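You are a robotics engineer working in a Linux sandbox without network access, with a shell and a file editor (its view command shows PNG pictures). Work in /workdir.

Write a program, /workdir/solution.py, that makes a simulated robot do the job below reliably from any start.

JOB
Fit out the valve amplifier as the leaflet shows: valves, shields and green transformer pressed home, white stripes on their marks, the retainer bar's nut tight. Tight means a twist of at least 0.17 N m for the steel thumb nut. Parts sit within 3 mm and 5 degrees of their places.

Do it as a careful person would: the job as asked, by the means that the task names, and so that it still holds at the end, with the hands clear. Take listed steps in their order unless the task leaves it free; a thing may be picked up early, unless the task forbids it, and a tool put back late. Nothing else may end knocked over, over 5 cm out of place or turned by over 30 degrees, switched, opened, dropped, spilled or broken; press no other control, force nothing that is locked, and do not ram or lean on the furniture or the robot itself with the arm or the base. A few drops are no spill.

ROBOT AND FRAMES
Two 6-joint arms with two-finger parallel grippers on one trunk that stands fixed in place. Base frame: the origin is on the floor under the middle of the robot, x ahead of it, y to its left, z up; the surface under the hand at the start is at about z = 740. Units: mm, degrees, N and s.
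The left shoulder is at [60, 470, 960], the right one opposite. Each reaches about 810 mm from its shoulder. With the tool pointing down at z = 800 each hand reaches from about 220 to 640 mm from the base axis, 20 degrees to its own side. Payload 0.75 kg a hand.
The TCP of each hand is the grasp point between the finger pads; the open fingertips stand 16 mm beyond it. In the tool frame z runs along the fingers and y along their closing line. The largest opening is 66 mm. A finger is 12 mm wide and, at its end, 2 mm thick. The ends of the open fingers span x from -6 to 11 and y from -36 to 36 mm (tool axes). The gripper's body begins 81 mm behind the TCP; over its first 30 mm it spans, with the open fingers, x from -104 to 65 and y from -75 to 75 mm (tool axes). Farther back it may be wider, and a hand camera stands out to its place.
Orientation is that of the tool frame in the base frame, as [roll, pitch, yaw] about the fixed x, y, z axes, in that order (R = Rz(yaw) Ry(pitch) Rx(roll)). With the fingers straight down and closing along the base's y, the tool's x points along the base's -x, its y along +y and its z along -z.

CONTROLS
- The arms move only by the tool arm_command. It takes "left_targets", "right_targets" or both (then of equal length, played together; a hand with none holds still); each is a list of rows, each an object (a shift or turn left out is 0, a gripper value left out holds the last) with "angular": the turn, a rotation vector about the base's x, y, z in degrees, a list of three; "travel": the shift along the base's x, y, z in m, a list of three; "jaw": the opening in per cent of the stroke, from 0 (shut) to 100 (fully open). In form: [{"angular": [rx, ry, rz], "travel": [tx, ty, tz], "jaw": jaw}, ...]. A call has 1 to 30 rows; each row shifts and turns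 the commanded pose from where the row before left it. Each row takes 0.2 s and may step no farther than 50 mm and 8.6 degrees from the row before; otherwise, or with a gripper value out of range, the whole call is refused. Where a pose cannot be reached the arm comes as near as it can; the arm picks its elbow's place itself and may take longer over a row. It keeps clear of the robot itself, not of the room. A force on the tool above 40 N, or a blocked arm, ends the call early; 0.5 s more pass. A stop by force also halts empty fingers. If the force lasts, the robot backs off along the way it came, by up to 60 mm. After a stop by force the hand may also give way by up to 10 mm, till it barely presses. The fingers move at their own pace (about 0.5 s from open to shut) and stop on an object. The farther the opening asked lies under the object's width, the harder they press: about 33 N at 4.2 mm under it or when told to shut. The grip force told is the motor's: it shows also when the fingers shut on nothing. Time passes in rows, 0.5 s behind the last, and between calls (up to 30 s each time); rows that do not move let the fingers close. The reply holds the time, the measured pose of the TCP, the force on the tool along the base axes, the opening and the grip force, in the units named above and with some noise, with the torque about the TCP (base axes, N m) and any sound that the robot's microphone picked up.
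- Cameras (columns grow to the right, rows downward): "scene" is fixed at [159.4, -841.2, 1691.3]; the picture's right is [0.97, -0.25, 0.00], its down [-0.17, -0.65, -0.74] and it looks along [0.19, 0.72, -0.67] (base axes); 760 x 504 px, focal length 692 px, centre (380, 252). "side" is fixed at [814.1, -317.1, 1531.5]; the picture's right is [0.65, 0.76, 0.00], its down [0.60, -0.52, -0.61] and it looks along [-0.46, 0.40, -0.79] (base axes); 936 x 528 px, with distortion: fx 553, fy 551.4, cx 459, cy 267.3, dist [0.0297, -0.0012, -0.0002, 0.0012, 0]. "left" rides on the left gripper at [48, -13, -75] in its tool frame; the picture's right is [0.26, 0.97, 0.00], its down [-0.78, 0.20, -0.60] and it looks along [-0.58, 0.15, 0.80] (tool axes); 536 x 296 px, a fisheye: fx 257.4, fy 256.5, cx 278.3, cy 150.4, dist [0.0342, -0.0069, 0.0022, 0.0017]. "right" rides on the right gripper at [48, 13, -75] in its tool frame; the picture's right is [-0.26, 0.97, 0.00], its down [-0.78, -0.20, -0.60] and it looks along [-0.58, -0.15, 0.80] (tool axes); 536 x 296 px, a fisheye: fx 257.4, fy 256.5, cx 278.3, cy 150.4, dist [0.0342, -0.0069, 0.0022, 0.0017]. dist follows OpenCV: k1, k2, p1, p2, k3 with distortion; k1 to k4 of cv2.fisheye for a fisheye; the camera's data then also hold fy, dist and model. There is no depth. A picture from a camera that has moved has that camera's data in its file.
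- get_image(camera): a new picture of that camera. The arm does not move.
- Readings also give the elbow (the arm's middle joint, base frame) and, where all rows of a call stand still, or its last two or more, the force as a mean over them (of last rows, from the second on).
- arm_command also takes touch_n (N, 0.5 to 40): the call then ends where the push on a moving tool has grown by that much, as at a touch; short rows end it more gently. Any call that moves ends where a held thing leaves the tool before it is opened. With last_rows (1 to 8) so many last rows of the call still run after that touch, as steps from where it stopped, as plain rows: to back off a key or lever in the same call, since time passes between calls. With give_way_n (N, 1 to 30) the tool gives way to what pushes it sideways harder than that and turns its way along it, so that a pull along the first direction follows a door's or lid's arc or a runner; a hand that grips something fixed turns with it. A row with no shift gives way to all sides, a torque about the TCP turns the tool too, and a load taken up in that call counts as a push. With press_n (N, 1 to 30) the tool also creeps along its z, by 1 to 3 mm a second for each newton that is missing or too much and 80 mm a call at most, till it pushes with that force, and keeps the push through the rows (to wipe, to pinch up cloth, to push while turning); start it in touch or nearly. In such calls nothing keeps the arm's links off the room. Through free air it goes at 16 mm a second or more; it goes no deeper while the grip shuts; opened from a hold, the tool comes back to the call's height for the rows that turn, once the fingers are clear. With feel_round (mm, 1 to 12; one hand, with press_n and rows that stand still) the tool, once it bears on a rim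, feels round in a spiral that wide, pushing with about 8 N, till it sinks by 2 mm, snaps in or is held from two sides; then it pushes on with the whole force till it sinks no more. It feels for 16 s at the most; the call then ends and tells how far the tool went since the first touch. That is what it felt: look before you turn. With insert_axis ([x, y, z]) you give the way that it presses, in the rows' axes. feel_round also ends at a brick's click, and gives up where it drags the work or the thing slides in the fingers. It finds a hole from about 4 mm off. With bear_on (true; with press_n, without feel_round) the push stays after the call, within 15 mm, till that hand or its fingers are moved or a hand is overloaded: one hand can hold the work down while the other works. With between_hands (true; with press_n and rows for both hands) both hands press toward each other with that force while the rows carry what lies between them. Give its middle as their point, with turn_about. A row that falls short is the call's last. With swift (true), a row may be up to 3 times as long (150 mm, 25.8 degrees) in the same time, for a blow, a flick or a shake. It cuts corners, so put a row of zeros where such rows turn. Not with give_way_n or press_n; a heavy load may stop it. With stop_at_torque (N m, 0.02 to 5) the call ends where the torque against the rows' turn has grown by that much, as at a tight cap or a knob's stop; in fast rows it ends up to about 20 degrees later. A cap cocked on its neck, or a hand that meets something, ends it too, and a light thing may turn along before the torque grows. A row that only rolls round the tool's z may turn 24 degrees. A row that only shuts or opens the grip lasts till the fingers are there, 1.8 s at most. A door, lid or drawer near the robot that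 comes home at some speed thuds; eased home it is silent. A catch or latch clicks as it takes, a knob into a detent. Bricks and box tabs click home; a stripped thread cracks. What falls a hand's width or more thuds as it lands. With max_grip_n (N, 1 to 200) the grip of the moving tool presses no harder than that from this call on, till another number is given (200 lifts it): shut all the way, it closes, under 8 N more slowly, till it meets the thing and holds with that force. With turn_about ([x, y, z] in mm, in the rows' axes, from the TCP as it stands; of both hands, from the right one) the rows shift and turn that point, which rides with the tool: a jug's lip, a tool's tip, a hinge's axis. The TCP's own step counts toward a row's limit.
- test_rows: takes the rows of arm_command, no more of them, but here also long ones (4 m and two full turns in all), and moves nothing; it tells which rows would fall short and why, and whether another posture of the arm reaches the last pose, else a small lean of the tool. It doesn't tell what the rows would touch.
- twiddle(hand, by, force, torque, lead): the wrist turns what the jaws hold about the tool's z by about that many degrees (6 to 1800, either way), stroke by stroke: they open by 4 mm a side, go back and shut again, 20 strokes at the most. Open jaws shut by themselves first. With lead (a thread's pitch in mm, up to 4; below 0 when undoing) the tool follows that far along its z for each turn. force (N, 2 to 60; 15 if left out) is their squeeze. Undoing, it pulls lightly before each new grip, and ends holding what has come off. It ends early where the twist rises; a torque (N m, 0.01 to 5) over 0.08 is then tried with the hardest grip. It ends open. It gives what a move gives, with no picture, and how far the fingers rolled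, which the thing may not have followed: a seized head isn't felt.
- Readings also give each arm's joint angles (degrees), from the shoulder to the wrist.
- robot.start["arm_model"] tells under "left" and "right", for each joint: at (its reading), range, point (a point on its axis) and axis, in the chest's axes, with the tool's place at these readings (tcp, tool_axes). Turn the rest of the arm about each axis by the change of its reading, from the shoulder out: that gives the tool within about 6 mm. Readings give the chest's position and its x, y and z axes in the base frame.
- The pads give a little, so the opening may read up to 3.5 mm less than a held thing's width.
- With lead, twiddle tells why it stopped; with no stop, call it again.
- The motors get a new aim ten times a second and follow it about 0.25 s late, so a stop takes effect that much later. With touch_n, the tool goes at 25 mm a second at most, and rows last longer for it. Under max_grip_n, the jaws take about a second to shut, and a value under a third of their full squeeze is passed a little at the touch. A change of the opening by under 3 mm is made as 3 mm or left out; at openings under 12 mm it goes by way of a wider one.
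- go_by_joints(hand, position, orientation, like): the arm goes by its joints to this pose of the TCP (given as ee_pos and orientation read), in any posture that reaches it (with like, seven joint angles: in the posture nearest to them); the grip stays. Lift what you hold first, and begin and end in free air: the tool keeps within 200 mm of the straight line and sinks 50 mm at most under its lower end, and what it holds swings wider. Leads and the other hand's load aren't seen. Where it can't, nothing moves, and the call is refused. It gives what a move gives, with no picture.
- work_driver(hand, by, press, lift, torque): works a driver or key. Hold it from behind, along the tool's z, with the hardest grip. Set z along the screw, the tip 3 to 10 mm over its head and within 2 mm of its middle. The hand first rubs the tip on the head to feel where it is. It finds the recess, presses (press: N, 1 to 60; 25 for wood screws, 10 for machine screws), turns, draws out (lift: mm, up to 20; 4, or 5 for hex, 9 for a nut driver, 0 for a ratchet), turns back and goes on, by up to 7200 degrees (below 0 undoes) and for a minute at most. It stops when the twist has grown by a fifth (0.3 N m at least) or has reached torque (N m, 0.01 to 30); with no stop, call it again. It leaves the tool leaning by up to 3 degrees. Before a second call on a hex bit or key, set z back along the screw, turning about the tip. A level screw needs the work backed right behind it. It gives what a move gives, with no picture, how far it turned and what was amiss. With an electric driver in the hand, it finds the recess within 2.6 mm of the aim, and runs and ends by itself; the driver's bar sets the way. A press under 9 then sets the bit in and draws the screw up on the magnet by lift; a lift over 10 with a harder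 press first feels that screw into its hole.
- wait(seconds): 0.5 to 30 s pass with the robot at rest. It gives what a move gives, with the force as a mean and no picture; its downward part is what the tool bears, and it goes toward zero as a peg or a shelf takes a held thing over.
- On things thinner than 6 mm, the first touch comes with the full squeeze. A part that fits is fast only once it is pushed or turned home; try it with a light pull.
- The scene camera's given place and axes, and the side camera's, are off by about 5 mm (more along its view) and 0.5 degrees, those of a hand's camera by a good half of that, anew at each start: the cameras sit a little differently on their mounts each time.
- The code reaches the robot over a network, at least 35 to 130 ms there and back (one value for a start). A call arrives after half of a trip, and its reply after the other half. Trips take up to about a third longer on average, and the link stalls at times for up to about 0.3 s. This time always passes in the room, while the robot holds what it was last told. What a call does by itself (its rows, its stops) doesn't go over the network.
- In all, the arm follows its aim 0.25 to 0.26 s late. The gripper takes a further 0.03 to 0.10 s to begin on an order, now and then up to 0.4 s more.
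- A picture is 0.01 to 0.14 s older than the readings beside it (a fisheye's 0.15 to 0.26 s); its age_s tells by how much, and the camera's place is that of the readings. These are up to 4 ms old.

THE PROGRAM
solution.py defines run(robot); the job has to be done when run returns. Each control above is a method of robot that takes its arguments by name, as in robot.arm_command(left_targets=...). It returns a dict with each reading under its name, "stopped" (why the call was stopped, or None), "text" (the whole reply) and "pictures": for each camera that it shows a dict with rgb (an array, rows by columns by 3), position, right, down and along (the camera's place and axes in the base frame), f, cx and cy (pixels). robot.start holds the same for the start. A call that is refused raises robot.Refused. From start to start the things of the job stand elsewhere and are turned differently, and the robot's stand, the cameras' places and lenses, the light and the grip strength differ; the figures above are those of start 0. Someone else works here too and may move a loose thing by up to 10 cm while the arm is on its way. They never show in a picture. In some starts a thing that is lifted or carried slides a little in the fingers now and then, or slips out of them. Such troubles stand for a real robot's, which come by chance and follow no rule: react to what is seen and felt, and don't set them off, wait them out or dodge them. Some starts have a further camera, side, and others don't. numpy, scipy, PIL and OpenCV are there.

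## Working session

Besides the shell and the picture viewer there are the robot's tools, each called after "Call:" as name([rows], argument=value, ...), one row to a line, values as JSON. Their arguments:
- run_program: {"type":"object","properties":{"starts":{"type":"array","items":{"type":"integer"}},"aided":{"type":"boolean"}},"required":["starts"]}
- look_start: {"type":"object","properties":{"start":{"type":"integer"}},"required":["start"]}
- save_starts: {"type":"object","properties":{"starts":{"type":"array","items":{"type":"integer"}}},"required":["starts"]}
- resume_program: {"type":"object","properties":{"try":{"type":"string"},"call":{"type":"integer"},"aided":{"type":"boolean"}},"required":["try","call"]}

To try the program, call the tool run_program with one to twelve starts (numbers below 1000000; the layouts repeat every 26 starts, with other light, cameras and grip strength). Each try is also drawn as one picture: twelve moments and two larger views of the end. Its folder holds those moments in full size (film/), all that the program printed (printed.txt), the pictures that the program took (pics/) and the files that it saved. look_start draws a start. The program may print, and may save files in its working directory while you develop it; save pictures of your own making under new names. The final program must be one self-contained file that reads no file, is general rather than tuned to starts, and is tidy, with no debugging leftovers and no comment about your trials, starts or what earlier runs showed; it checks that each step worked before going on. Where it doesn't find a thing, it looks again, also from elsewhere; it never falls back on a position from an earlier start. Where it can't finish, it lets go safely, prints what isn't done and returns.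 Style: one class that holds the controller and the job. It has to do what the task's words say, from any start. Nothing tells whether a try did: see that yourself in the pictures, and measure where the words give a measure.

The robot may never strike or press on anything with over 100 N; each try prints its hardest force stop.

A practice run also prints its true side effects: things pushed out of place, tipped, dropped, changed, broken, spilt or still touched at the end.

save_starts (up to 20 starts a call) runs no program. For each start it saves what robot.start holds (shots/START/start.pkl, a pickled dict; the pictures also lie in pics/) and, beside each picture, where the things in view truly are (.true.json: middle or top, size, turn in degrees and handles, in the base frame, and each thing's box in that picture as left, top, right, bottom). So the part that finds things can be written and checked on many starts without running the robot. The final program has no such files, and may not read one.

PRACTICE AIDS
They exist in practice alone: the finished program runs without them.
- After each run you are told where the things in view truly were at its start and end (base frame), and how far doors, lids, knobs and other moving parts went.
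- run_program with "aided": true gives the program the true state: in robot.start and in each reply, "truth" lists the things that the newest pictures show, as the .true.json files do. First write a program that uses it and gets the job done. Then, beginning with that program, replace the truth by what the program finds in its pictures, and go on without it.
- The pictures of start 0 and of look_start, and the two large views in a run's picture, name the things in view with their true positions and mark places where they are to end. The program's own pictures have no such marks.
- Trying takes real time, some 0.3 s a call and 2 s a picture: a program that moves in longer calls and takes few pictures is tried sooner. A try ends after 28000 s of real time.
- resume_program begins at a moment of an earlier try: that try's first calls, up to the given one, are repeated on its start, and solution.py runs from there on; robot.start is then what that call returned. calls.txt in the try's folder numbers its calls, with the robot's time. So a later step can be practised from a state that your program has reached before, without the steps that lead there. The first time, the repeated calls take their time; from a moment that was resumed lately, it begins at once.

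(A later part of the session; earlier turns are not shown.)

```bash
cd /workdir; cat src/35_parts.py; cat src/40_survey.py
```

```text
    # ---------------------------------------------------------------- finding the parts

    @staticmethod
    def outline(kind, eye):
        """For each piece of a thing seen from `eye`: outline points, the ways along and out, and which are exposed."""
        ahead = unit(LOOKS[kind][0][0].mean(0) - eye)
        aside = unit(np.cross(ahead, (0.01, 0.02, 1.0)))
        basis = np.column_stack([aside, np.cross(ahead, aside)])

        def flat(points):
            return (100.0 * (points - eye) @ basis / ((points - eye) @ ahead)[:, None]).astype(np.float32)

        hulls = [points[cv2.convexHull(flat(points), returnPoints=False)[:, 0]] for points, *_ in LOOKS[kind]]
        edges = []
        for hull, (_, name, count, _) in zip(hulls, LOOKS[kind]):
            loop = np.vstack([hull, hull[:1]])
            run = np.append(0.0, np.cumsum(np.linalg.norm(np.diff(flat(loop), axis=0), axis=1)))
            stops = (np.arange(count) + 0.5) * run[-1] / count
            points = np.column_stack([np.interp(stops, run, column) for column in loop.T])
            along = unit(np.diff(loop, axis=0))[np.searchsorted(run, stops) - 1]
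            across = unit(np.cross(along, points - eye))
            across *= np.sign(np.sum(across * (points - hull.mean(0)), axis=1))[:, None]
            exposed = np.full(count, np.ptp(hull[:, 2]) > 0.1 or unit(eye - hull.mean(0))[2] > 0.25)
            for other, look in zip(hulls, LOOKS[kind]):
                if other is not hull and (look[1] == name == "-light" or look is LOOKS[kind][0] and look[1] == "edge" and name != "-edge"):
                    exposed &= [cv2.pointPolygonTest(flat(other), spot, True) < 0.0 for spot in flat(points + 1.5 * across).tolist()]
            edges.append((points, along, across, exposed))
        return edges

    def showing(self, views, point):
        """The views that have a point near enough and within their open area."""
        return [view for view in views if np.linalg.norm(view.place - point) < 480.0 and self.sample(self.layer(view, "open"), self.project(view, point[None]))[0] > 0.99]

    def consensus(self, views, name, points, share=0.5):
        """A quantile of what the views show of a layer at each point; infinite where none sees it."""
        values = np.full((len(views),) + points.shape[:-1], np.inf, np.float32)
        for row, view in zip(values, views):
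            pixels = self.project(view, points)
            seen = (self.sample(self.layer(view, "open"), pixels) > 0.99) & (np.linalg.norm(points - view.place, axis=-1) < 480.0)
            row[seen] = self.sample(self.layer(view, name), pixels[seen])
        values.sort(0)
        ranks = np.rint(share * np.maximum(np.isfinite(values).sum(0) - 1, 0)).astype(int)
        return np.take_along_axis(values, ranks[None], 0)[0]

    def match(self, views, kind, feet, frames, grain, solids):
        """How clearly the outline of a thing shows in the views at each of these poses."""
        middle = UP * np.vstack([look[0] for look in LOOKS[kind]])[:, 2].max() / 2
        slopes = np.arange(-85.0, 90.0, 10.0) if kind not in ("bar", "rack") else np.full(18, 89.0)
        if kind not in self.outlines:
            self.outlines[kind] = [self.outline(kind, middle + 300.0 * spin(1, -slope)[:, 0]) for slope in slopes]
        middles = feet + frames @ middle
        total, weight = np.zeros(len(feet)), np.full(len(feet), 0.5)
        for view in views:
            far = np.linalg.norm(middles - view.place, axis=1)
            seen = np.flatnonzero((self.sample(self.layer(view, "open"), self.project(view, middles)) > 0.99) & (far < 480.0))
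            seen = seen[self.in_sight(view.place, middles[seen], solids)]
            eyes = unit(np.einsum("ni,nij->nj", view.place - middles[seen], frames[seen]))
            bins = np.minimum(np.degrees(np.arcsin(eyes[:, 2])) // 10 + 9, 17).astype(int)
            facing = frames[seen] @ spin(2, bearing(eyes) * (slopes[0] < 0))
            score, count = np.zeros(len(seen)), np.zeros(len(seen))
            for index, (_, name, _, _) in enumerate(LOOKS[kind]):
                points, _, across, exposed = (np.array(column)[:, ::2] for column in zip(*(edges[index] for edges in self.outlines[kind])))
                pairs = np.concatenate([points - grain * across, points + grain * across], 1)[bins]
                pixels = self.project(view, feet[seen, None] + pairs @ np.swapaxes(facing, 1, 2))
                step = self.step(view, name, *np.split(pixels, 2, 1)) - 0.05 * (name == "any")
                usable = exposed[bins] & np.logical_and(*np.split(self.sample(self.layer(view, "open"), pixels) > 0.99, 2, 1))
                score += np.sum(np.clip(step / 0.3, -1.0, 1.0) * usable, axis=1)
                count += usable.sum(1)
            trust = (300.0 / far[seen]) ** 2 / 25.0
            total[seen] += trust * score
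            weight[seen] += trust * count
        return total / weight

    def fit(self, views, kind, foot, frame, spread, reaches=(5, 3, 2), pivot=0.0, solids=None, basis=np.eye(3)):
        """Fits a thing's pose to its edges, from a guess that may be off by `spread` (shifts along a basis, turns about a pivot)."""
        centre, pieces = foot + frame @ (pivot * UP if np.ndim(pivot) == 0 else pivot), np.eye(len(LOOKS[kind]))

        def posed(values):
            turn = twist(basis @ values[3:6])
            return centre + basis @ values[:3] + turn @ (foot - centre), turn @ frame

        values, spread = np.zeros(6 + len(pieces)), np.append(spread, np.full(len(pieces), 0.5))
        for reach in reaches:
            place, axes = posed(values)
            tracks, swells, expected = [], [], 0
            for view in views:
                scale = view.focal[0] / np.linalg.norm(place + axes @ LOOKS[kind][0][0].mean(0) - view.place)
                for (points, along, across, exposed), (_, name, _, slack), piece in zip(self.outline(kind, (view.place - place) @ axes), LOOKS[kind], pieces):
                    spots, weight = place + points @ axes.T, 1.0 / np.hypot(1.0, 2.0 * slack * scale)
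                    found, normals, clear, shown = self.trace(view, spots, (along @ axes.T, across @ axes.T), name, 0.035, reach + round(slack * scale))
                    if solids is not None:
                        exposed = exposed & self.in_sight(view.place, spots, solids)
                    if kind in STRIPES:
                        exposed = exposed & ((np.abs(bearing(points)) > 40.0) | (np.abs(along[:, 2]) < 0.7))
                    use = clear & exposed
                    expected += np.sum(shown & exposed)
                    tracks.append((view, points[use], found[use], weight * normals[use]))
                    swells.append(np.tile(weight * scale * piece, (use.sum(), 1)))
            swells = np.vstack(swells)
            values, _, misses = self.adjust(lambda values: self.edge_misses(tracks, *posed(values)) + swells @ values[6:],
                                            values, 0.0 * values, spread / 2.0, 0.25 * reach, 2)
        foot, frame = posed(values)
        share = np.sum(np.abs(misses) < 1.0) / max(expected, 20)
        score = self.match(views, kind, foot[None], frame[None], 2.0 if len(views) > 2 else 1.5, () if solids is None else solids)[0] + share / 2
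        return Record(foot=foot, frame=frame, share=share, score=score, change=values)

    @staticmethod
    def grid(xs, ys, height):
        return np.stack([*np.meshgrid(xs, ys, indexing="ij"), np.full((len(xs), len(ys)), height)], -1)

    def find_bench(self, views):
        """Finds the bay between the two tapes, the bench's front edge and the foot of the leaflet."""
        xs, ys = np.arange(200.0, 800.0, 3.0), self.amp[0][1] + np.arange(-480.0, 400.0, 2.0)
        light = np.minimum(self.consensus(views, "light", self.grid(xs, ys, TABLE)), 2.0)
        ridge = np.clip(light - np.maximum(np.roll(light, 6, 1), np.roll(light, -6, 1)), 0.0, 0.2)[(xs > 290) & (xs < 650)].mean(0)
        pairs = np.interp(ys - BAY_HALF, ys, ridge) + np.interp(ys + BAY_HALF, ys, ridge)
        self.middle = ys[np.argmax(pairs * (np.abs(ys - self.amp[0][1]) < 170.0))]
        bay = light[:, np.abs(ys - self.middle) < 170.0]
        self.front = xs[np.argmax(np.mean(np.abs(bay - 1.0) < 0.22, axis=1) > 0.5)]
        paper = (np.mean(bay > 1.15, axis=1) > 0.3) & (xs > 600.0)
        self.back = xs[paper.argmax()] - 4.0 if paper.any() else 740.0

    def home_in(self, views, kind, foot, frame, step, count, solids):
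        """The best match among the poses a few steps aside of this one; the nearer ones are preferred a little."""
        tell, steps = TELLTALES[kind][0], step * np.arange(-count, count + 1.0)
        turns = np.arange(-15.0, 16.0, 5.0) if frame[2, 2] < 0.7 else np.arange(-4.0, 5.0, 2.0) if kind == "bar" else np.zeros(1)
        frames = np.tile(spin(2, turns) @ frame, (len(steps) ** 2, 1, 1))
        shifts = np.repeat(self.grid(steps, steps, 0.0).reshape(-1, 3), len(turns), axis=0)
        feet = foot + shifts + tell * (frame[:, 2] - frames[:, :, 2])
        best = np.argmax(self.match(views, kind, feet, frames, max(step, 2.0), solids) - 0.006 * np.linalg.norm(shifts, axis=1))
        return feet[best], frames[best]

    def end_signs(self, views, kind, foot, frame, solids):
        """Evidence that a lying part has its ends where this pose has them: a small valve's cap is darker, the transformer's pins are mottled."""
        patch = self.grid(*ENDS[kind], 0.0).reshape(-1, 3) @ spin(2, bearing(frame[:, 2])).T
        middle, total = foot + MIDDLES[kind] * frame[:, 2], 0.0
        for view in views:
            shades = []
            for points in (middle + patch, middle - patch):
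                pixels = self.project(view, points)
                seen = (self.sample(self.layer(view, "open"), pixels) > 0.99) & self.in_sight(view.place, points, solids)
                if seen.mean() > 0.6:
                    light = self.sample(self.layer(view, "light"), pixels[seen])
                    shades.append(np.log(np.median(light) + 0.1 if kind == "small" else np.std(light) + 0.04))
            trust = (1.0 - (unit(middle - view.place) @ frame[:, 2]) ** 2) ** 3 * min(200.0 / np.linalg.norm(middle - view.place), 1.5)
            total += trust * np.clip(shades[1] - shades[0], -0.4, 0.4) if len(shades) == 2 else 0.0
        return total

    def refine(self, views, kind, foot, frame, step, count, spread, solids, sense=0.0):
        """A thing's pose and score from a guess that may be some steps off.

        One that lies is also tried end for end; `sense` is the evidence so far that it lies the guessed way round."""
        guesses, fits, lying = [(foot, frame, sense)], [], frame[2, 2] < 0.7
        if lying:
            guesses.append((foot + 2.0 * MIDDLES[kind] * frame[:, 2], spin(2, 180.0) @ frame, -sense))
        for *guess, sense in guesses:
            fit = self.fit(views, kind, *self.home_in(views, kind, *guess, step, count, solids), spread, (3, 2), TELLTALES[kind][0], solids)
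            fit.sense = sense + (self.end_signs(views, kind, fit.foot, fit.frame, solids) if lying and kind in ENDS else 0.0)
            fits.append(fit)
        best = max(fits, key=lambda fit: fit.score + fit.sense)
        best.sense = best.sense + best.score - np.mean([fit.score + fit.sense for fit in fits])
        return best

    def new_part(self, kind, foot, frame, score, sense=0.0):
        part = Record(kind=kind, score=score, sense=sense, seat=None, home=None, others=None, doubt=GUESS, looked=np.zeros(360), moves=0, misses=0, tried=[], turned=0.0)
        part.foot, part.frame, part.inside, part.gripped = foot, frame, (foot, frame), (foot, frame)
        part.solid = self.solid_of(kind, foot, frame) if kind in SHAPES else None
        return part

    def candidates(self, views, kind, xs, ys, lying, solids):
        """The best few poses of a kind of thing over a patch of the bench, standing or lying."""
        tell, name, least, grain = TELLTALES[kind]
        if lying:
            levels, frames = [TABLE + SHAPES[kind].radius], spin(2, np.arange(0.0, 360.0, 20.0)) @ spin(1, 90.0)
        else:
            levels = [TABLE + tell + lift for lift in ([0.0] if kind in ("shield", "nut", "rack") else [0.0, 12.5])]
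            frames = spin(2, np.arange(0.0, 180.0, 6.0) if kind in ("bar", "rack") else np.zeros(1))
        step = grain * (1.5 if lying else 1.0)
        cells = np.array([self.grid(np.arange(*xs, step), np.arange(*ys, step), level) for level in levels])
        values = np.nan_to_num(self.consensus(views, name.lstrip("-"), cells), posinf=float(name[0] == "-"))
        if name[0] == "-":
            values = np.minimum(ndimage.grey_closing(values, (1, 13, 13)), 1.0 if kind in ("small", "large") else 1.3) - values
        elif kind in ("bar", "rack"):
            values = ndimage.uniform_filter(values, (1, 7, 7))
        cells = cells[(values > least) & (np.minimum(self.distance(cells, solids), self.beside(cells)) > (6.0 if lying else 0.0))]
        frames = np.tile(frames, (len(cells), 1, 1))
        cells = np.repeat(cells, len(frames) // max(len(cells), 1), axis=0)
        feet = cells - tell * frames[:, :, 2]
        scores, found = self.match(views, kind, feet, frames, grain, solids), []
        while len(found) < 3 + 2 * COUNTS.get(kind, 0) and scores.max(initial=0.0) > 0.12:
            best = scores.argmax()
            scores[np.hypot(*(cells - cells[best]).T[:2]) < 6.0 * grain] = 0.0
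            how = (4, (3, 3, 2, 2, 2, 5)) if lying else (2, (8, 8, 8, 0.2, 0.2, 8))
            fit = self.refine(self.showing(views, cells[best]), kind, feet[best], frames[best], step / 2.5, *how, solids)
            found.append(self.new_part(kind, fit.foot, fit.frame, fit.score, fit.sense))
        return found

    def find_parts(self, views, xs, ys):
        """Adds the parts that are still unaccounted for, as far as they show on this patch of the bench."""
        for kind in ("bar", "green", "large", "shield", "small", "nut"):
            missing = COUNTS[kind] - sum(part.kind == kind for part in self.parts)
            if not missing:
                continue
            solids = self.solids()
            found = self.candidates(views, kind, xs, ys, False, solids)
            if kind == "small" or kind in ("green", "large") and sum(part.score > 0.9 for part in found) < missing:
                found += self.candidates(views, kind, xs, ys, True, solids)
            for part in sorted(found, key=lambda part: -part.score):
                axis = part.foot + np.linspace(0.45, 0.9, 5)[:, None] * SHAPES[kind].height * part.frame[:, 2]
                apart = self.distance(axis, [solid for solid in self.solids() if solid[6] > TABLE + 13.5]).min() > min(SHAPES[kind].radius, 12.0) - (8.0 if self.lies(part) else 4.0)
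                if missing and apart and part.score > (0.7 if kind == "nut" else 0.55):
                    self.parts.append(part)
                    missing -= 1
            for view in views:
                view.layers = {name: view.layers[name] for name in ("open", "grey") if name in view.layers}

    def find_fixtures(self, views):
        """Finds the rack, and how high the things of the neighbouring bays stand."""
        racks = self.candidates(views, "rack", (self.front + 50.0, self.back - 50.0), (self.middle - 220.0, self.middle + 220.0), False, self.amp_solids())
        for rack in sorted((rack for rack in racks if rack.score > 0.55), key=lambda rack: -rack.score)[:1]:
            self.fixtures.append(np.array([*rack.foot[:2], bearing(rack.frame[:, 0]), 105.0, 55.0, 0.0, TABLE + 22.0]))
        xs, ys, zs = (FIELD_LOW[axis] + FIELD_STEP * np.arange(FIELD_SIZE[axis]) for axis in range(3))
        beside = np.abs(np.abs(ys - self.middle) - BAY_HALF - 110.0) < 90.0
        taken = np.zeros(FIELD_SIZE, bool)
        taken[:, beside, 0] = ((xs > self.front + 10.0) & (xs < self.back))[:, None]
        for level in np.flatnonzero(zs < TABLE + 110.0)[1:]:
            cells = self.grid(xs, ys[beside], zs[level])[taken[:, beside, level - 1]]
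            stays = np.zeros(taken[:, beside, level].shape, bool)
            stays[taken[:, beside, level - 1]] = self.consensus(views, "vivid", cells, 0.2) > 0.3
            taken[:, beside, level] = ndimage.binary_opening(stays, np.ones((3, 3)))
        taken[..., 0] = False
        self.field = (ndimage.distance_transform_edt(~taken) * FIELD_STEP - FIELD_STEP / 2).astype(np.float32)

    def beside(self, points):
        """From each point to the things of the neighbouring bays."""
        cells = np.clip(np.rint((points - FIELD_LOW) / FIELD_STEP), 0, np.array(FIELD_SIZE) - 1).astype(np.int16)
        return self.field[cells[..., 0], cells[..., 1], cells[..., 2]]

    def stripe_signs(self, views, kind, foot, frame, solids):
        """For each degree round a keyed part's own axes: how much it looks like the stripe, and how well it is seen."""
        angles = np.arange(360.0)
        total, weight = np.zeros(360), np.zeros(360)
        for view in views:
            for radii, heights, flank, square in STRIPES[kind]:
                points = foot + (np.array(radii)[..., None] * compass(angles)[:, None] + np.array(heights)[..., None] * UP) @ frame.T
                normals = (compass(angles) if np.ndim(heights) else np.tile(UP, (360, 1))) @ frame.T
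                pixels, middles = self.project(view, points), points.mean(1)
                facing = np.sum(normals * unit((view.place - middles) @ (np.eye(3) - np.ndim(heights) * np.outer(frame[:, 2], frame[:, 2]))), axis=1)
                shade = self.sample(self.layer(view, "white" if kind == "large" else "green"), pixels) * (1.0 if kind == "large" else -1.0)
                inside = ndimage.uniform_filter1d(shade, 7, axis=0, mode="wrap")
                ridge = np.quantile(inside - np.maximum(np.roll(shade, flank, 0), np.roll(shade, -flank, 0)), 0.35, axis=1)
                width = np.linalg.norm(np.roll(pixels, 6, 0) - np.roll(pixels, -6, 0), axis=2).mean(1)
                seen = (self.sample(self.layer(view, "open"), pixels).min(1) > 0.99) & (facing > square) & self.in_sight(view.place, middles, solids, 2.5)
                trust = seen * np.clip(width / 6.0 - 0.25, 0.0, 1.0) * np.clip(np.linalg.norm(pixels[:, 0] - pixels[:, -1], axis=1) / 12.0, 0.0, 1.0)
                total += trust * np.clip(ridge, -0.05, 0.3)
                weight += trust
        return total, weight

    # ---------------------------------------------------------------- the survey

    def park(self, arm):
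        self.follow(arm, self.swing(arm, self.joints_for(arm, np.array([370.0, -430.0 * arm.sign, 1080.0]), attitude(0.0, 10.0))))

    def viewpoint(self, arm, target, heading, lean, distance, off=20.0):
        """Joint angles from which the camera has the target above the fingers, leaning no more than needed."""
        outward = bearing(target - arm.shoulder)
        for share in np.linspace(0.0, 1.0, 21):
            axes = attitude(heading + share * wrap(outward - heading), lean + share * (45.0 - lean))
            place = target - axes @ (distance * spin(1, -off)[:, 2] + (48.0, 0.0, -75.0))
            place[2] = max(place[2], 950.0)
            if self.inverse(arm, place, axes)[1] < 565.0:
                return self.joints_for(arm, place, axes)
        return None

    def visit(self, arm, target, *how):
        joints = self.viewpoint(arm, np.array(target, float), *how)
        if joints is None:
            return []
        self.follow(arm, self.swing(arm, joints), rest=2)
        return [self.look(arm)]

    def sweep(self, arm, turn=0.0):
        """Views of this arm's half of the bench."""
        views = []
        for row, (y, heading) in enumerate(((215.0, 15.0), (90.0, 40.0), (-35.0, 20.0))):
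            for x in (290.0, 400.0, 510.0, 630.0)[::-1 if row % 2 else 1]:
                views += self.visit(arm, (x, -y * arm.sign, TABLE), (heading + turn) * arm.sign, -12.0, 310.0)
        return views

    def circle_round(self, arm, target, aside=0.0):
        """Views of one place from four sides."""
        outward, views = bearing(target - arm.shoulder), []
        for turn, lean, distance in ((55, -10, 270), (15, 35, 240), (-35, 25, 250), (-60, -10, 270)):
            views += self.visit(arm, target, outward - (turn + aside) * arm.sign, lean, distance, 24.0)
        return views

    def sure_sightings(self, views):
        """The sightings of the amplifier, one for each view, that leave no doubt."""
        sightings = []
        for view in views:
            self.place_view(view)
            guess = self.search_amp([view], bearing(self.amp[1][:, 0]) + np.arange(-8.0, 9.0, 4.0))
            sightings.append(self.sight_amp([view], guess, (10, 3), (6, 3, 2, 1.5)))
            view.layers.clear()
        return [sighting for sighting in sightings if sighting.share > 0.75 and sighting.count > 100]

    def look_over(self, arm):
        """Views of the bench and round the amplifier, till this arm has sighted it often enough."""
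        views = self.sweep(arm)
        for view in views[::4]:
            self.sight_fingers(view)
        self.amp = self.amp if self.sightings else self.search_amp(views)
        sure = self.sure_sightings(views)
        for aside in (0.0, 18.0, -18.0):
            self.amp = min((one.amp for one in sure), key=lambda amp: sum(np.linalg.norm(other.amp[0] - amp[0]) for other in sure), default=self.amp)
            more = self.circle_round(arm, np.append(self.amp[0][:2], DECK), aside)
            views, sure = views + more, sure + self.sure_sightings(more)
            if len(sure) >= 6:
                break
            self.amp = self.search_amp(more or views)
        for sighting in sure:
            if np.linalg.norm(sighting.amp[0] - np.median([other.amp[0] for other in sure], axis=0)) < 45.0:
                self.add_sighting(sighting)
        self.park(arm)
        return views

    def survey(self):
        """Looks the bench over with both hands, finds the amplifier and calibrates the arms on it."""
        self.park(self.arms["right"])
        views = [view for arm in self.arms.values() for view in self.look_over(arm)]
        if not self.sightings:
            raise Trouble("the amplifier was not found")
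        self.calibrate()
        self.calibrate()
        for view in views:
            self.place_view(view)
        return views

    def follow_amp(self, views):
        """Finds the amplifier again, in case it has been moved, and with it the parts that sit in it."""
        views = sorted(views, key=lambda view: np.linalg.norm(self.project(view, self.amp[0]) - (view.centre[0], 90.0)))[:10]
        best = max((self.sight_amp(views, guess, (10, 3), (7, 4, 2, 1.5)) for guess in (self.amp, self.search_amp(views))), key=lambda found: found.share)
        if best.share > 0.45 and np.linalg.norm(best.amp[0] - self.amp[0]) + np.linalg.norm(untwist(best.amp[1] @ self.amp[1].T)) > 4.0:
            old, self.amp = self.amp, (np.append(best.amp[0][:2], DECK), spin(2, bearing(best.amp[1][:, 0])))
            turn = self.amp[1] @ old[1].T
            for part in self.parts:
                if part.seat:
                    self.put_at(part, self.amp[0] + turn @ (part.foot - old[0]), turn @ part.frame)

    def find_loose(self, views):
        """Adds the missing parts that these views show, and reads their stripes; a part that stands high may hide the nut."""
        known = len(self.parts)
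        self.find_parts(views, (self.front + 5.0, self.back - 10.0), (self.middle - 290.0, self.middle + 290.0))
        for part in self.parts[known:]:
            self.read_stripe(part, self.showing(views, part.foot + TELLTALES[part.kind][0] * part.frame[:, 2]))
        for part in sorted(self.loose(), key=lambda part: -part.foot[2]):
            perched = part.kind != "bar" and not self.lies(part) and part.foot[2] > TABLE + 9.0 and self.distance(part.foot[None], self.fixtures)[0] > 0.0
            if perched and not any(other.kind == "nut" for other in self.parts):
                self.parts.append(self.new_part("nut", np.append(part.foot[:2], TABLE), np.eye(3), 0.0))

    def look_again(self):
        """Looks the bench over anew, each time from other sides, for what has moved or is missing."""
        views, self.rounds = [], self.rounds + 1
        for arm in self.arms.values():
            self.retire(arm)
        for arm in (arm for arm in self.arms.values() if not arm.holds):
            self.set_jaw(arm, STROKE)
            views += self.sweep(arm, (0.0, -25.0, 25.0)[self.rounds % 3])
            for place in self.lost:
                views += self.circle_round(arm, np.append(place[:2], TABLE + 20.0))
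            self.park(arm)
        self.lost = []
        self.follow_amp(views)
        for part in self.loose():
            near = self.showing(views, part.foot + TELLTALES[part.kind][0] * part.frame[:, 2])
            if all(part is not arm.holds for arm in self.arms.values()) and len(near) > 2 and not self.confirm(part, near, 3):
                self.parts = [other for other in self.parts if other is not part]
        self.find_loose(views)
```

```bash
cd /workdir/dev; export PYTHONPATH=$PYTHONPATH:.; cat lib.py; cat ../src/10_arm.py
```

```text
import sys,os,pickle,time,json,glob
sys.path.insert(0,os.path.dirname(os.path.abspath(__file__)))
import build
open('/tmp/core_%d.py'%os.getpid(),'w').write(build.core())
exec(compile(build.core(),'/tmp/core_%d.py'%os.getpid(),'exec'))
from mont import mont
np.set_printoptions(precision=2, suppress=True, linewidth=170)
class Fake:
    Refused=Exception
    def __init__(s,start): s.start=start
def things(s):
    th={}
    for f in glob.glob(f'/workdir/shots/{s%26}/pics/*.true.json'):
        for t in json.load(open(f))['things']: th[(t['name'],tuple(t['centre']))]=t
    return list(th.values())
def draw(view,pts,col=(0,255,255),im=None,k=3):
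    if im is None: im=cv2.resize(np.clip(view.rgb,0,255).astype(np.uint8),None,fx=k,fy=k,interpolation=cv2.INTER_CUBIC)
    for p in np.reshape(pts,(-1,2)):
        if np.all(np.abs(p)<5000): cv2.circle(im,tuple(np.rint((p+.5)*k-.5).astype(int).tolist()),1,col,-1)
    return im
exec(open(os.path.dirname(os.path.abspath(__file__))+'/harness.py').read())
def get(path):
    F,d=load(Fake({}),path); return F,d
def slab(views,O,U,W,ur,vr,res,grid=10,gamma=.65):
    uu,vv=np.meshgrid(np.arange(*ur,res),np.arange(vr[1],vr[0],-res)); P=np.array(O,float)+uu[...,None]*U+vv[...,None]*W; ims=[]
    for v in views:
        uv=Fitter.project(v,P).astype(np.float32); ims.append(cv2.remap(v.rgb,uv[...,0],uv[...,1],cv2.INTER_CUBIC))
    im=(255*np.clip(np.median(ims,0)/255,0,1)**gamma).astype(np.uint8).copy()
    if not grid: return im
    for g in range(int(np.ceil(ur[0]/grid))*grid,int(ur[1]),grid):
        x=int(round((g-ur[0])/res)); cv2.putText(im,str(g),(x-8,12),0,.3,(0,255,255))
        for g2 in range(int(np.ceil(vr[0]/grid))*grid,int(vr[1]),grid): cv2.circle(im,(x,int(round((vr[1]-g2)/res))),1,(0,255,255),-1)
    for g in range(int(np.ceil(vr[0]/grid))*grid,int(vr[1]),grid): cv2.putText(im,str(g),(1,int(round((vr[1]-g)/res))+3),0,.3,(0,255,255))
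    return im
def sideview(v,P,w,zr,res,z0=740,**k):
    d=np.r_[P[:2],0]-v.place; U=unit(np.array([d[1],-d[0],0])); return slab([v],[P[0],P[1],z0],U,UP,(-w,w),zr,res,**k)
def save(im,path='/tmp/m.png'): cv2.imwrite(path,np.ascontiguousarray(im[...,::-1]))

KIND={'large valve': 'large', 'small valve': 'small', 'green transformer': 'green', 'valve shield': 'shield', 'steel thumb nut': 'nut', 'retainer bar': 'bar', 'valve rack':'rack','wooden rest':'rest'}
SURV=sorted(glob.glob('/workdir/runs/03[12]_start*/survey.pkl'),key=lambda p:int(p.split('start')[1].split('/')[0]))
def sno(p): return int(p.split('start')[1].split('/')[0])
def truth_in(F,s):
    th=things(s); a=[t for t in th if t['name']=='valve amplifier'][0]; dy=wrap(bearing(F.amp[1][:,0])-a['yaw']); R=spin(2,dy*.5); out=[]
    for t in th:
        if t['name'] in KIND:
            c=F.on_amp(0,1,0)*(1,1,0)+R@(np.array(t['centre'],float)-[*a['centre'][:2],0]); out.append(Record(kind=KIND[t['name']],c=c,t=t))
    return out
def overlay(v,kind,foot,frame,k=4,pad=14,gamma=.7,pose=None):
    place=v.place
    E=Fitter.outline(kind,(place-foot)@frame); uv=np.vstack([Fitter.project(v,foot+p[x]@frame.T) for p,_,_,x in E])
    im=cv2.resize((255*np.clip(v.rgb/235,0,1)**gamma).astype(np.uint8),None,fx=k,fy=k,interpolation=cv2.INTER_CUBIC); draw(v,uv,(255,0,255),im,k)
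    a=np.clip(uv.min(0)-pad,0,None).astype(int)*k; b=np.clip(uv.max(0)+pad,20,None).astype(int)*k
    return im[min(a[1],im.shape[0]-8):b[1],min(a[0],im.shape[1]-8):b[0]]
def crops(F,V,c,n=5,half=55,size=260):
    c=np.array(c,float); L=[]
    for v in V:
        uv=F.project(v,c[None]); 
        if F.sample(F.layer(v,'open'),uv)[0]>.99: L.append((np.linalg.norm(c-v.place),v))
    out=[]
    for d,v in sorted(L,key=lambda e:e[0])[:n]:
        e=unit(c-v.place); U=unit(np.cross(e,[1,0,0.01])); W=np.cross(U,e)
        out.append(slab([Record(**{**v.__dict__,'rgb':v.rgb.astype(np.float32)})],c,U,W,(-half,half),(-half,half),2*half/size,grid=0,gamma=.75))
    return out
    # ---------------------------------------------------------------- kinematics

    def make_arm(self, side):
        sign = -1.0 if side == "left" else 1.0
        return Record(side=side, sign=sign, shoulder=np.array([60.0, -470.0 * sign, 960.0]), error=np.zeros(15), mount=None, tips=[],
                      joints=None, aim=None, slid=np.zeros(6), gap=STROKE, holds=None, view=None, amp=None, grey=np.full(3, 140.0, np.float32))

    @staticmethod
    def forward(arm, joints):
        """Tool place and axes, and a point and the axis of each joint."""
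        axes, place, points, directions = np.eye(3), arm.shoulder, [], []
        links = ((0, 0, 0), (60.0, 0, 300.0), (0, 0, FOREARM), (0, 0, 0), (0, 0, 0), (0, 0, HAND))
        for angle, axis, link in zip(joints, (2, 1, 1, 2, 1, 2), links):
            sign = arm.sign if axis == 2 else 1.0
            points.append(place)
            directions.append(sign * axes[:, axis])
            axes = axes @ spin(axis, sign * angle)
            place = place + axes @ link
        return place, axes, np.array(points), np.array(directions)

    @staticmethod
    def inverse(arm, place, axes, near=None):
        """Joint angles for one tool pose or many, with the wrist turned as `near` has it, and the stretch."""
        wrist = place - axes[..., 2] * HAND - arm.shoulder
        stretch = np.linalg.norm(wrist, axis=-1)
        span = np.minimum(stretch, UPPER_ARM + FOREARM - 0.01)
        lift = np.degrees(np.arccos((UPPER_ARM ** 2 + span ** 2 - FOREARM ** 2) / (2 * UPPER_ARM * span)))
        bend = np.degrees(np.arccos((span ** 2 - UPPER_ARM ** 2 - FOREARM ** 2) / (2 * UPPER_ARM * FOREARM)))
        shoulder = np.degrees(np.arccos(wrist[..., 2] / stretch)) - lift - ELBOW_BEND
        elbow = bend + ELBOW_BEND
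        rest = np.swapaxes(spin(2, bearing(wrist)) @ spin(1, shoulder + elbow), -1, -2) @ axes
        roll = arm.sign * bearing(rest[..., 2])
        pitch = np.degrees(np.arccos(np.clip(rest[..., 2, 2], -1, 1)))
        turn = arm.sign * np.degrees(np.arctan2(rest[..., 2, 1], -rest[..., 2, 0]))
        flip = np.abs(wrap(roll - (0.0 if near is None else near[3]))) > (135.0 if near is None else 90.0)
        joints = [arm.sign * bearing(wrist), shoulder, elbow, wrap(roll + 180 * flip), np.where(flip, -pitch, pitch), wrap(turn + 180 * flip)]
        return np.stack(joints, -1), stretch

    def levers(self, arm, joints):
        """How far the weight of the hand bears on the shoulder, elbow and wrist, in m beyond the usual."""
        place, _, points, directions = self.forward(arm, joints)
        lever = -np.cross(directions, place - points)[:, 2] / 1000.0
        return lever[[1, 2, 4]] - (0.55, 0.35, 0.08)

    def offsets(self, arm, joints):
        """What the joints truly stand at, less what they read."""
        offsets = arm.error[:6].copy()
        offsets[[1, 2, 4]] += arm.error[6:9] * self.levers(arm, joints)
        return offsets

    def tool_pose(self, arm, joints=None):
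        joints = arm.joints if joints is None else joints
        return self.forward(arm, joints + self.offsets(arm, joints))[:2]

    def joints_for(self, arm, place, axes, near=None):
        joints = self.inverse(arm, place, axes, near)[0]
        return joints - self.offsets(arm, joints - arm.error[:6])

    # ---------------------------------------------------------------- motion

    def take_readings(self, reply):
        for arm in self.arms.values():
            read = np.delete(np.array(reply[arm.side + "_joint angles"], float), 2)
            axes = Rotation.from_euler("xyz", reply[arm.side + "_orientation"], degrees=True).as_matrix()
            fine = self.inverse(arm, np.array(reply[arm.side + "_ee_pos"], float), axes, read)[0]
            arm.joints = fine if np.abs(fine - read).max() < 2.0 else read
            arm.gap = reply[arm.side + "_gripper_width"]
            arm.aim = arm.joints if arm.aim is None else arm.aim
        self.reply = reply

    def commanded(self, arm, aim):
        """The pose to ask for, so that the joints aim at these angles in spite of their sag."""
        place, axes, points, directions = self.forward(arm, aim)
        sag = -SAG * np.cross(directions, place - 80.0 * axes[:, 2] - points)[:, 2] / 1000.0
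        sag[1] -= 1.78 * np.cross(directions[1], points[2] - points[1])[2] / 1000.0
        return self.forward(arm, aim - sag)[:2]

    def send(self, arm, aims, jaw=None, rest=0, **options):
        """Carries the motors' aim through these joint angles; tells why the arm stopped early, if so."""
        rows, aim = [], arm.aim
        before = self.commanded(arm, aim)
        for aim in aims:
            after = self.commanded(arm, aim)
            shift, turn = after[0] - before[0], untwist(after[1] @ before[1].T)
            parts = int(max(np.linalg.norm(shift) / 49.0, np.linalg.norm(turn) / 8.5)) + 1
            rows += [{"travel": (shift / parts / 1000.0).tolist(), "angular": (turn / parts).tolist()} for _ in range(parts)]
            before, arm.slid = after, np.zeros(6)
        rows += [{"travel": [0.0, 0.0, 0.0]} for _ in range(rest)]
        if jaw is not None:
            rows[0]["jaw"] = float(np.clip(100.0 * jaw / STROKE, 0.0, 100.0))
        for first in range(0, len(rows), 30):
            self.take_readings(self.robot.arm_command(**{arm.side + "_targets": rows[first:first + 30]}, **options))
            self.listen(arm)
            short = max(map(float, re.findall(r"short by ([\d.]+) mm", self.reply["text"])), default=0.0)
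            if self.reply["stopped"] or short > 4.0:
                arm.aim = arm.joints
                return self.reply["stopped"] or "out of reach"
        arm.aim = aim
        return None

    def listen(self, arm):
        """Keeps account by ear: a pop casts doubt on the fitted parts near the hand; a snap takes that back, or else tells that the held part is home."""
        for sound in re.findall("snap|pop", " ".join(re.findall("heard.*", self.reply["text"]))):
            if sound == "pop":
                place, axes = self.tool_pose(arm)
                hand = place + np.vstack([self.finger_cloud(arm.gap), self.body, *([arm.holds.cloud] if arm.holds else [])]) @ axes.T
                fitted = [part for part in self.parts if (part.home or part.others is not None) and STAGES[part.kind] < 2 and not self.cover_of(part)]
                near = self.by_distance(hand, fitted, 14.0)
                self.pops.append([(part, part.home, part.others) for part in near[:1]])
                self.suspect(near)
            elif self.pops:
                for part, home, others in self.pops.pop():
                    part.home, part.others = home, others
            elif arm.holds and arm.holds.seat:
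                arm.holds.home, arm.holds.others = arm.holds.seat, None

    def by_distance(self, points, parts, most):
        """The parts that come this close to some points, the nearest first."""
        gaps = [self.distance(points, [part.solid]).min() for part in parts]
        return [parts[index] for index in np.argsort(gaps) if gaps[index] < most]

    @staticmethod
    def suspect(parts):
        """Has the first of these parts pressed again; the others follow if it turns out to be still in."""
        if parts:
            parts[0].home, parts[0].others = None, parts[1:]

    def cover_of(self, part):
        """The shield that is fast over a small valve, if any."""
        shields = (other for other in self.parts if other.kind == "shield" and (other.home or other.others is not None))
        return next((shield for shield in shields if part.kind == "small" and shield.seat == part.seat), None)

    def follow(self, arm, path, **options):
        """Moves through these joint angles in free air, leading each joint by its friction."""
        self.feel_trail(arm)
        start = last = arm.joints
        lead = np.where((arm.slid != 0) & ~FELT, arm.slid, np.clip(arm.aim - start, -FRICTION, FRICTION))
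        arm.aim, aims = np.where(FELT | bool(arm.holds and arm.holds.seat), arm.aim, start + lead), []
        for joints in path:
            moves = np.abs(joints - last) > (0.02, 0.06, 0.06, 0.06, 0.06, 0.1)
            lead = np.where(moves, np.sign(joints - last) * FRICTION, lead)
            last = np.where(moves, joints, last)
            aims.append(last + lead)
        stopped = self.send(arm, aims, **options)
        if stopped:
            raise Trouble(f"the {arm.side} arm was stopped: {stopped}")
        arm.slid = lead * ((np.abs(arm.joints - start) > 0.3) & (np.sign(arm.joints - start) == np.sign(lead)))

    def straight(self, arm, place, axes, step=20.0, start=None):
        """Joint angles along a straight line of the tool."""
        joints = arm.joints if start is None else start
        here, now = self.tool_pose(arm, joints)
        turn = untwist(axes @ now.T)
        count = int(max(np.linalg.norm(place - here) / step, np.linalg.norm(turn) / 6.0)) + 1
        path = []
        for share in np.arange(1, count + 1) / count:
            joints = self.joints_for(arm, here + share * (place - here), twist(share * turn) @ now, joints)
            path.append(joints)
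        return path

    def swing(self, arm, goal, start=None):
        """Joint angles from here to a goal, all joints together, easing in and out."""
        start = arm.joints if start is None else start
        way = np.linalg.norm(self.forward(arm, goal)[0] - self.forward(arm, start)[0])
        count = int(max(way / 35.0, np.max(np.abs(goal - start) / (5, 5, 7, 10, 7, 9)))) + 2
        shares = np.arange(1, count + 1) / count
        return [start + (goal - start) * share for share in shares - 0.06 * np.sin(2 * np.pi * shares)]

    def move(self, arm, place, axes, step=20.0, **options):
        self.follow(arm, self.straight(arm, place, axes, step), **options)

    def spot(self, arm, point=PAD):
        """Where a point of the tool frame is now."""
        place, axes = self.tool_pose(arm)
        return place + axes @ point

    def slopes(self, arm, spot):
        """How far a spot that rides with the hand goes for a degree of each joint."""
        _, _, points, directions = self.forward(arm, arm.joints + self.offsets(arm, arm.joints))
        return np.radians(np.cross(directions, spot - points).T)

    def fine_change(self, arm, spot, shift):
        """Joint changes that shift a spot a little, with the sticky elbow held still."""
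        slopes = self.slopes(arm, spot) * (1, 1, 0, 1, 1, 0)
        return np.linalg.solve(slopes.T @ slopes + np.diag([0.05, 0.05, 1, 0.2, 0.05, 1]), slopes.T @ shift)

    def held_up(self, arm):
        self.relax(arm)
        return Trouble(f"the {arm.side} hand is held up by something")

    def settle(self, arm, point, goal, within=1.2, height=1.8):
        """Brings a point of the tool frame to rest near a goal in free air."""
        before = np.inf
        for attempt in range(5):
            place, axes = self.tool_pose(arm)
            miss = goal - place - axes @ point
            if np.hypot(*miss[:2]) < within + 0.2 * attempt and abs(miss[2]) < height + 0.2 * attempt:
                return
            if np.linalg.norm(miss) > max(11.0, 0.7 * before):
                raise self.held_up(arm)
            before = np.linalg.norm(miss) if np.linalg.norm(miss) > 5.0 else np.inf
            if np.isfinite(before):
                self.move(arm, place + miss, axes, 8.0, rest=2)
            else:
                self.follow(arm, [arm.joints + self.fine_change(arm, goal, miss * (0.8, 0.8, abs(miss[2]) > 0.7 * height))], rest=1)

    def aim_over(self, arm, point, goal):
        """Brings a point to where the shoulder alone leads it down to a goal; as the joints stick, each try takes a run-up."""
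        aim = np.where(RUN_UP > 0, arm.joints + FRICTION, arm.aim)
        for attempt in range(9):
            here = self.spot(arm, point)
            slopes = self.slopes(arm, here)
            level = np.eye(3) - np.outer(slopes[:, 1], UP) / slopes[2, 1]
            miss, slopes = level @ (goal - here), level @ slopes * (RUN_UP > 0)
            if np.linalg.norm(miss) < 0.6 + 0.07 * attempt:
                return
            if attempt > 2 and np.linalg.norm(miss) > 5.5:
                raise self.held_up(arm)
            change = np.linalg.solve(slopes.T @ slopes + np.diag([0.5, 1, 1, 0.2, 0.1, 1]), slopes.T @ miss)
            aim = aim + change * (0.5 if attempt else 0.8)
            self.send(arm, [aim - RUN_UP * share for share in (1.0, 0.5, 0.0)], rest=1)

    def set_jaw(self, arm, gap, rest=3):
        self.send(arm, [], jaw=gap, rest=rest)

    # ---------------------------------------------------------------- touch

    def strain(self, arm, spot, force):
        """How far the joints give when the arm pushes down on a spot with this force."""
        return np.degrees(self.slopes(arm, spot)).T @ (-UP * force) / 1000.0 / STIFFNESS

    def bearing_on(self, arm, spot, joints, force):
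        """The aim at which the arm, held at these angles, pushes down on a spot with this force."""
        return joints + self.strain(arm, spot, force) + FRICTION * (0, 1, 0, 0, 0, 0)

    def relax(self, arm, push=0.0):
        """Takes the strain off the arm, but for this share of the shoulder's friction, downward."""
        self.feel_trail(arm)
        aim = arm.joints + push * FRICTION * np.eye(6)[1]
        if np.abs(aim - arm.aim).max() > 0.1:
            self.send(arm, [aim], rest=1)

    def lower(self, arm, point, goal, axes):
        """Lets a point of the hand down to just over a goal in stages; tells whether nothing held it up."""
        while self.spot(arm, point)[2] > goal[2] + 5.0:
            stage = np.append(goal[:2], max(self.spot(arm, point)[2] - 15.0, goal[2] + 2.5))
            self.move(arm, stage - axes @ point, axes, 6.0, rest=2)
            if self.spot(arm, point)[2] > stage[2] + 5.0 and self.touch_down(arm, point, stage + 3.0 * UP) > 2.0:
                self.relax(arm)
                return False
        return True

    def feel_trail(self, arm):
        """Blends what their torques tell of the shoulder's and the elbow's aim into what is believed of it."""
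        place, axes, points, directions = self.forward(arm, arm.joints)
        mean = None if self.reply.get("stopped") else self.reply.get(arm.side + "_mean force")
        force = np.array(mean or self.reply[arm.side + "_force"], float)
        torques = self.reply[arm.side + "_torque"] + np.cross(place - HAND * axes[:, 2] - points, force) / 1000.0
        news = arm.joints - np.sum(torques * directions, axis=1) / STIFFNESS - arm.aim
        bend = news[2] - 0.7 * np.clip(news[2], -0.4, 0.4)
        lift = news[1] + SHOULDER_ZERO + 0.5 * bend
        arm.aim = arm.aim + (0.0, 0.45 * np.clip(lift, -0.5, 0.5) + lift - np.clip(lift, -0.9, 0.9) - 0.5 * bend, bend, 0.0, 0.0, 0.0)

    def touch_down(self, arm, point, goal, steer=True):
        """Lets a point of the hand sink toward a goal with a light push at most; gives the height that is left."""
        step, sinking = 5.0, 2.0
        for _ in range(12):
            here = self.spot(arm, point)
            if here[2] < goal[2] + 0.5:
                break
            self.feel_trail(arm)
            change = np.eye(6)[1] * (step - sinking * steer) / -self.slopes(arm, here)[2, 1]
            change += steer * self.fine_change(arm, here, np.append(np.clip(goal - here, -1.5, 1.5)[:2], -sinking))
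            self.send(arm, [np.where(np.abs(change) > 0.02, arm.joints + change + np.sign(change) * FRICTION, arm.aim)], rest=2)
            sunk = here[2] - self.spot(arm, point)[2]
            if sunk < 0.8 and step > 5.0:
                break
            step, sinking = (5.0, min(0.7 * sunk, 4.0)) if sunk > 0.8 else (9.0, 0.5)
        return self.spot(arm, point)[2] - goal[2]

    def seek(self, arm, point, goal, widest):
        """Slides a lightly pressed point round a goal in a widening spiral; tells whether it dropped."""
        here = self.spot(arm, point)
        base, bias = arm.joints + self.fine_change(arm, here, (goal - here) * (1, 1, 0) - 2.0 * UP), np.zeros(3)
        for first in range(1, int(10 * widest) - 8, 2):
            steps = np.arange(first, first + 2.0)
            spots = (0.8 + 0.1 * steps)[:, None] * compass(30.0 * steps)
            changes = [self.fine_change(arm, here, spot + bias) for spot in spots]
            self.send(arm, [self.bearing_on(arm, here, base + change + 0.8 * np.sign(change) * FRICTION * (1, 0, 0, 1, 1, 0), 2.0) for change in changes])
            if self.spot(arm, point)[2] < here[2] - 1.8:
                self.relax(arm, 1.0)
                return True
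            bias = np.clip(bias + 0.25 * (goal + spots[-1] - self.spot(arm, point)) * (1, 1, 0), -3.0, 3.0)
        return False

    def hop(self, arm, point, goal):
        """Lets a point sink past a goal; from a rim it is lifted and set down on the likeliest spot not yet tried. Tells whether it got by."""
        cells, target, still = goal + self.grid(*[np.arange(-2.4, 2.5, 0.3)] * 2, 0.0), goal, 0
        chance = np.exp(-0.7 * np.sum((cells - goal) ** 2, axis=-1))
        for _ in range(64):
            here = self.spot(arm, point)
            if here[2] < goal[2] - 4.5:
                return True
            if still == 2:
                chance *= 1.0 - 0.8 * np.exp(-2.0 * np.sum((cells - here)[..., :2] ** 2, axis=-1))
                target = cells.reshape(-1, 3)[ndimage.gaussian_filter(chance, 1.0).argmax()]
            self.feel_trail(arm)
            miss, rise = (target - here) * (1, 1, 0) * (still != 1), 2.0 if still == 2 else -4.0
            aim = arm.aim + self.fine_change(arm, here, 0.6 * miss / max(np.linalg.norm(miss), 1.0))
            aim[1] = arm.joints[1] + rise / self.slopes(arm, here)[2, 1] - np.sign(rise) * FRICTION[1]
            self.send(arm, [aim], rest=2)
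            still = 0 if self.spot(arm, point)[2] < here[2] - 0.6 else (still + 1) % 3
        return False

    def sink(self, arm, point, level):
        self.touch_down(arm, point, np.append(self.spot(arm, point)[:2], level))

    def land(self, arm, point, mouth, depth, enough):
        """Feels a point of the held part into a mouth, also before and behind it, which the camera tells worst; tells whether it sank enough."""
        ahead, rim = compass(bearing(self.tool_pose(arm)[1][:, 1]) - 90.0), mouth[2]
        for attempt, offset in enumerate((0.0, -3.0, 3.0, 0.0, -5.5, 5.5)):
            if attempt:
                place, axes = self.tool_pose(arm)
                self.move(arm, place + (rim + 5.0 - self.spot(arm, point)[2]) * UP, axes, 6.0, rest=2)
            goal = np.append((mouth + offset * ahead)[:2], rim)
            self.aim_over(arm, point, goal)
            self.touch_down(arm, point, goal - 3.5 * UP, False)
            rim = max(rim, self.spot(arm, point)[2])
            if self.spot(arm, point)[2] < rim - 2.6:
                self.sink(arm, point, rim - depth)
            if self.spot(arm, point)[2] > rim - enough and self.seek(arm, point, goal, 2.4):
                self.sink(arm, point, rim - depth)
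            if self.spot(arm, point)[2] < rim - enough:
                return True
        return False

    def press(self, arm, home):
        """Pushes the held part straight down ever harder, till it is heard to be home, begins to lean, or no more is allowed."""
        base, part = arm.joints, arm.holds
        start = self.spot(arm, part.inside[0])
        for force in (6.0, 10.0, 13.0, 16.0, 19.0, 22.0, 25.0, 28.0):
            place = self.spot(arm, part.inside[0])
            if part.home or place[2] < home[2] - 7.0 or np.hypot(*(place - start)[:2]) > 2.6 or self.send(arm, [self.bearing_on(arm, home, base, force)], rest=2):
                break
        if not part.home:
            self.relax(arm, 0.8)
```

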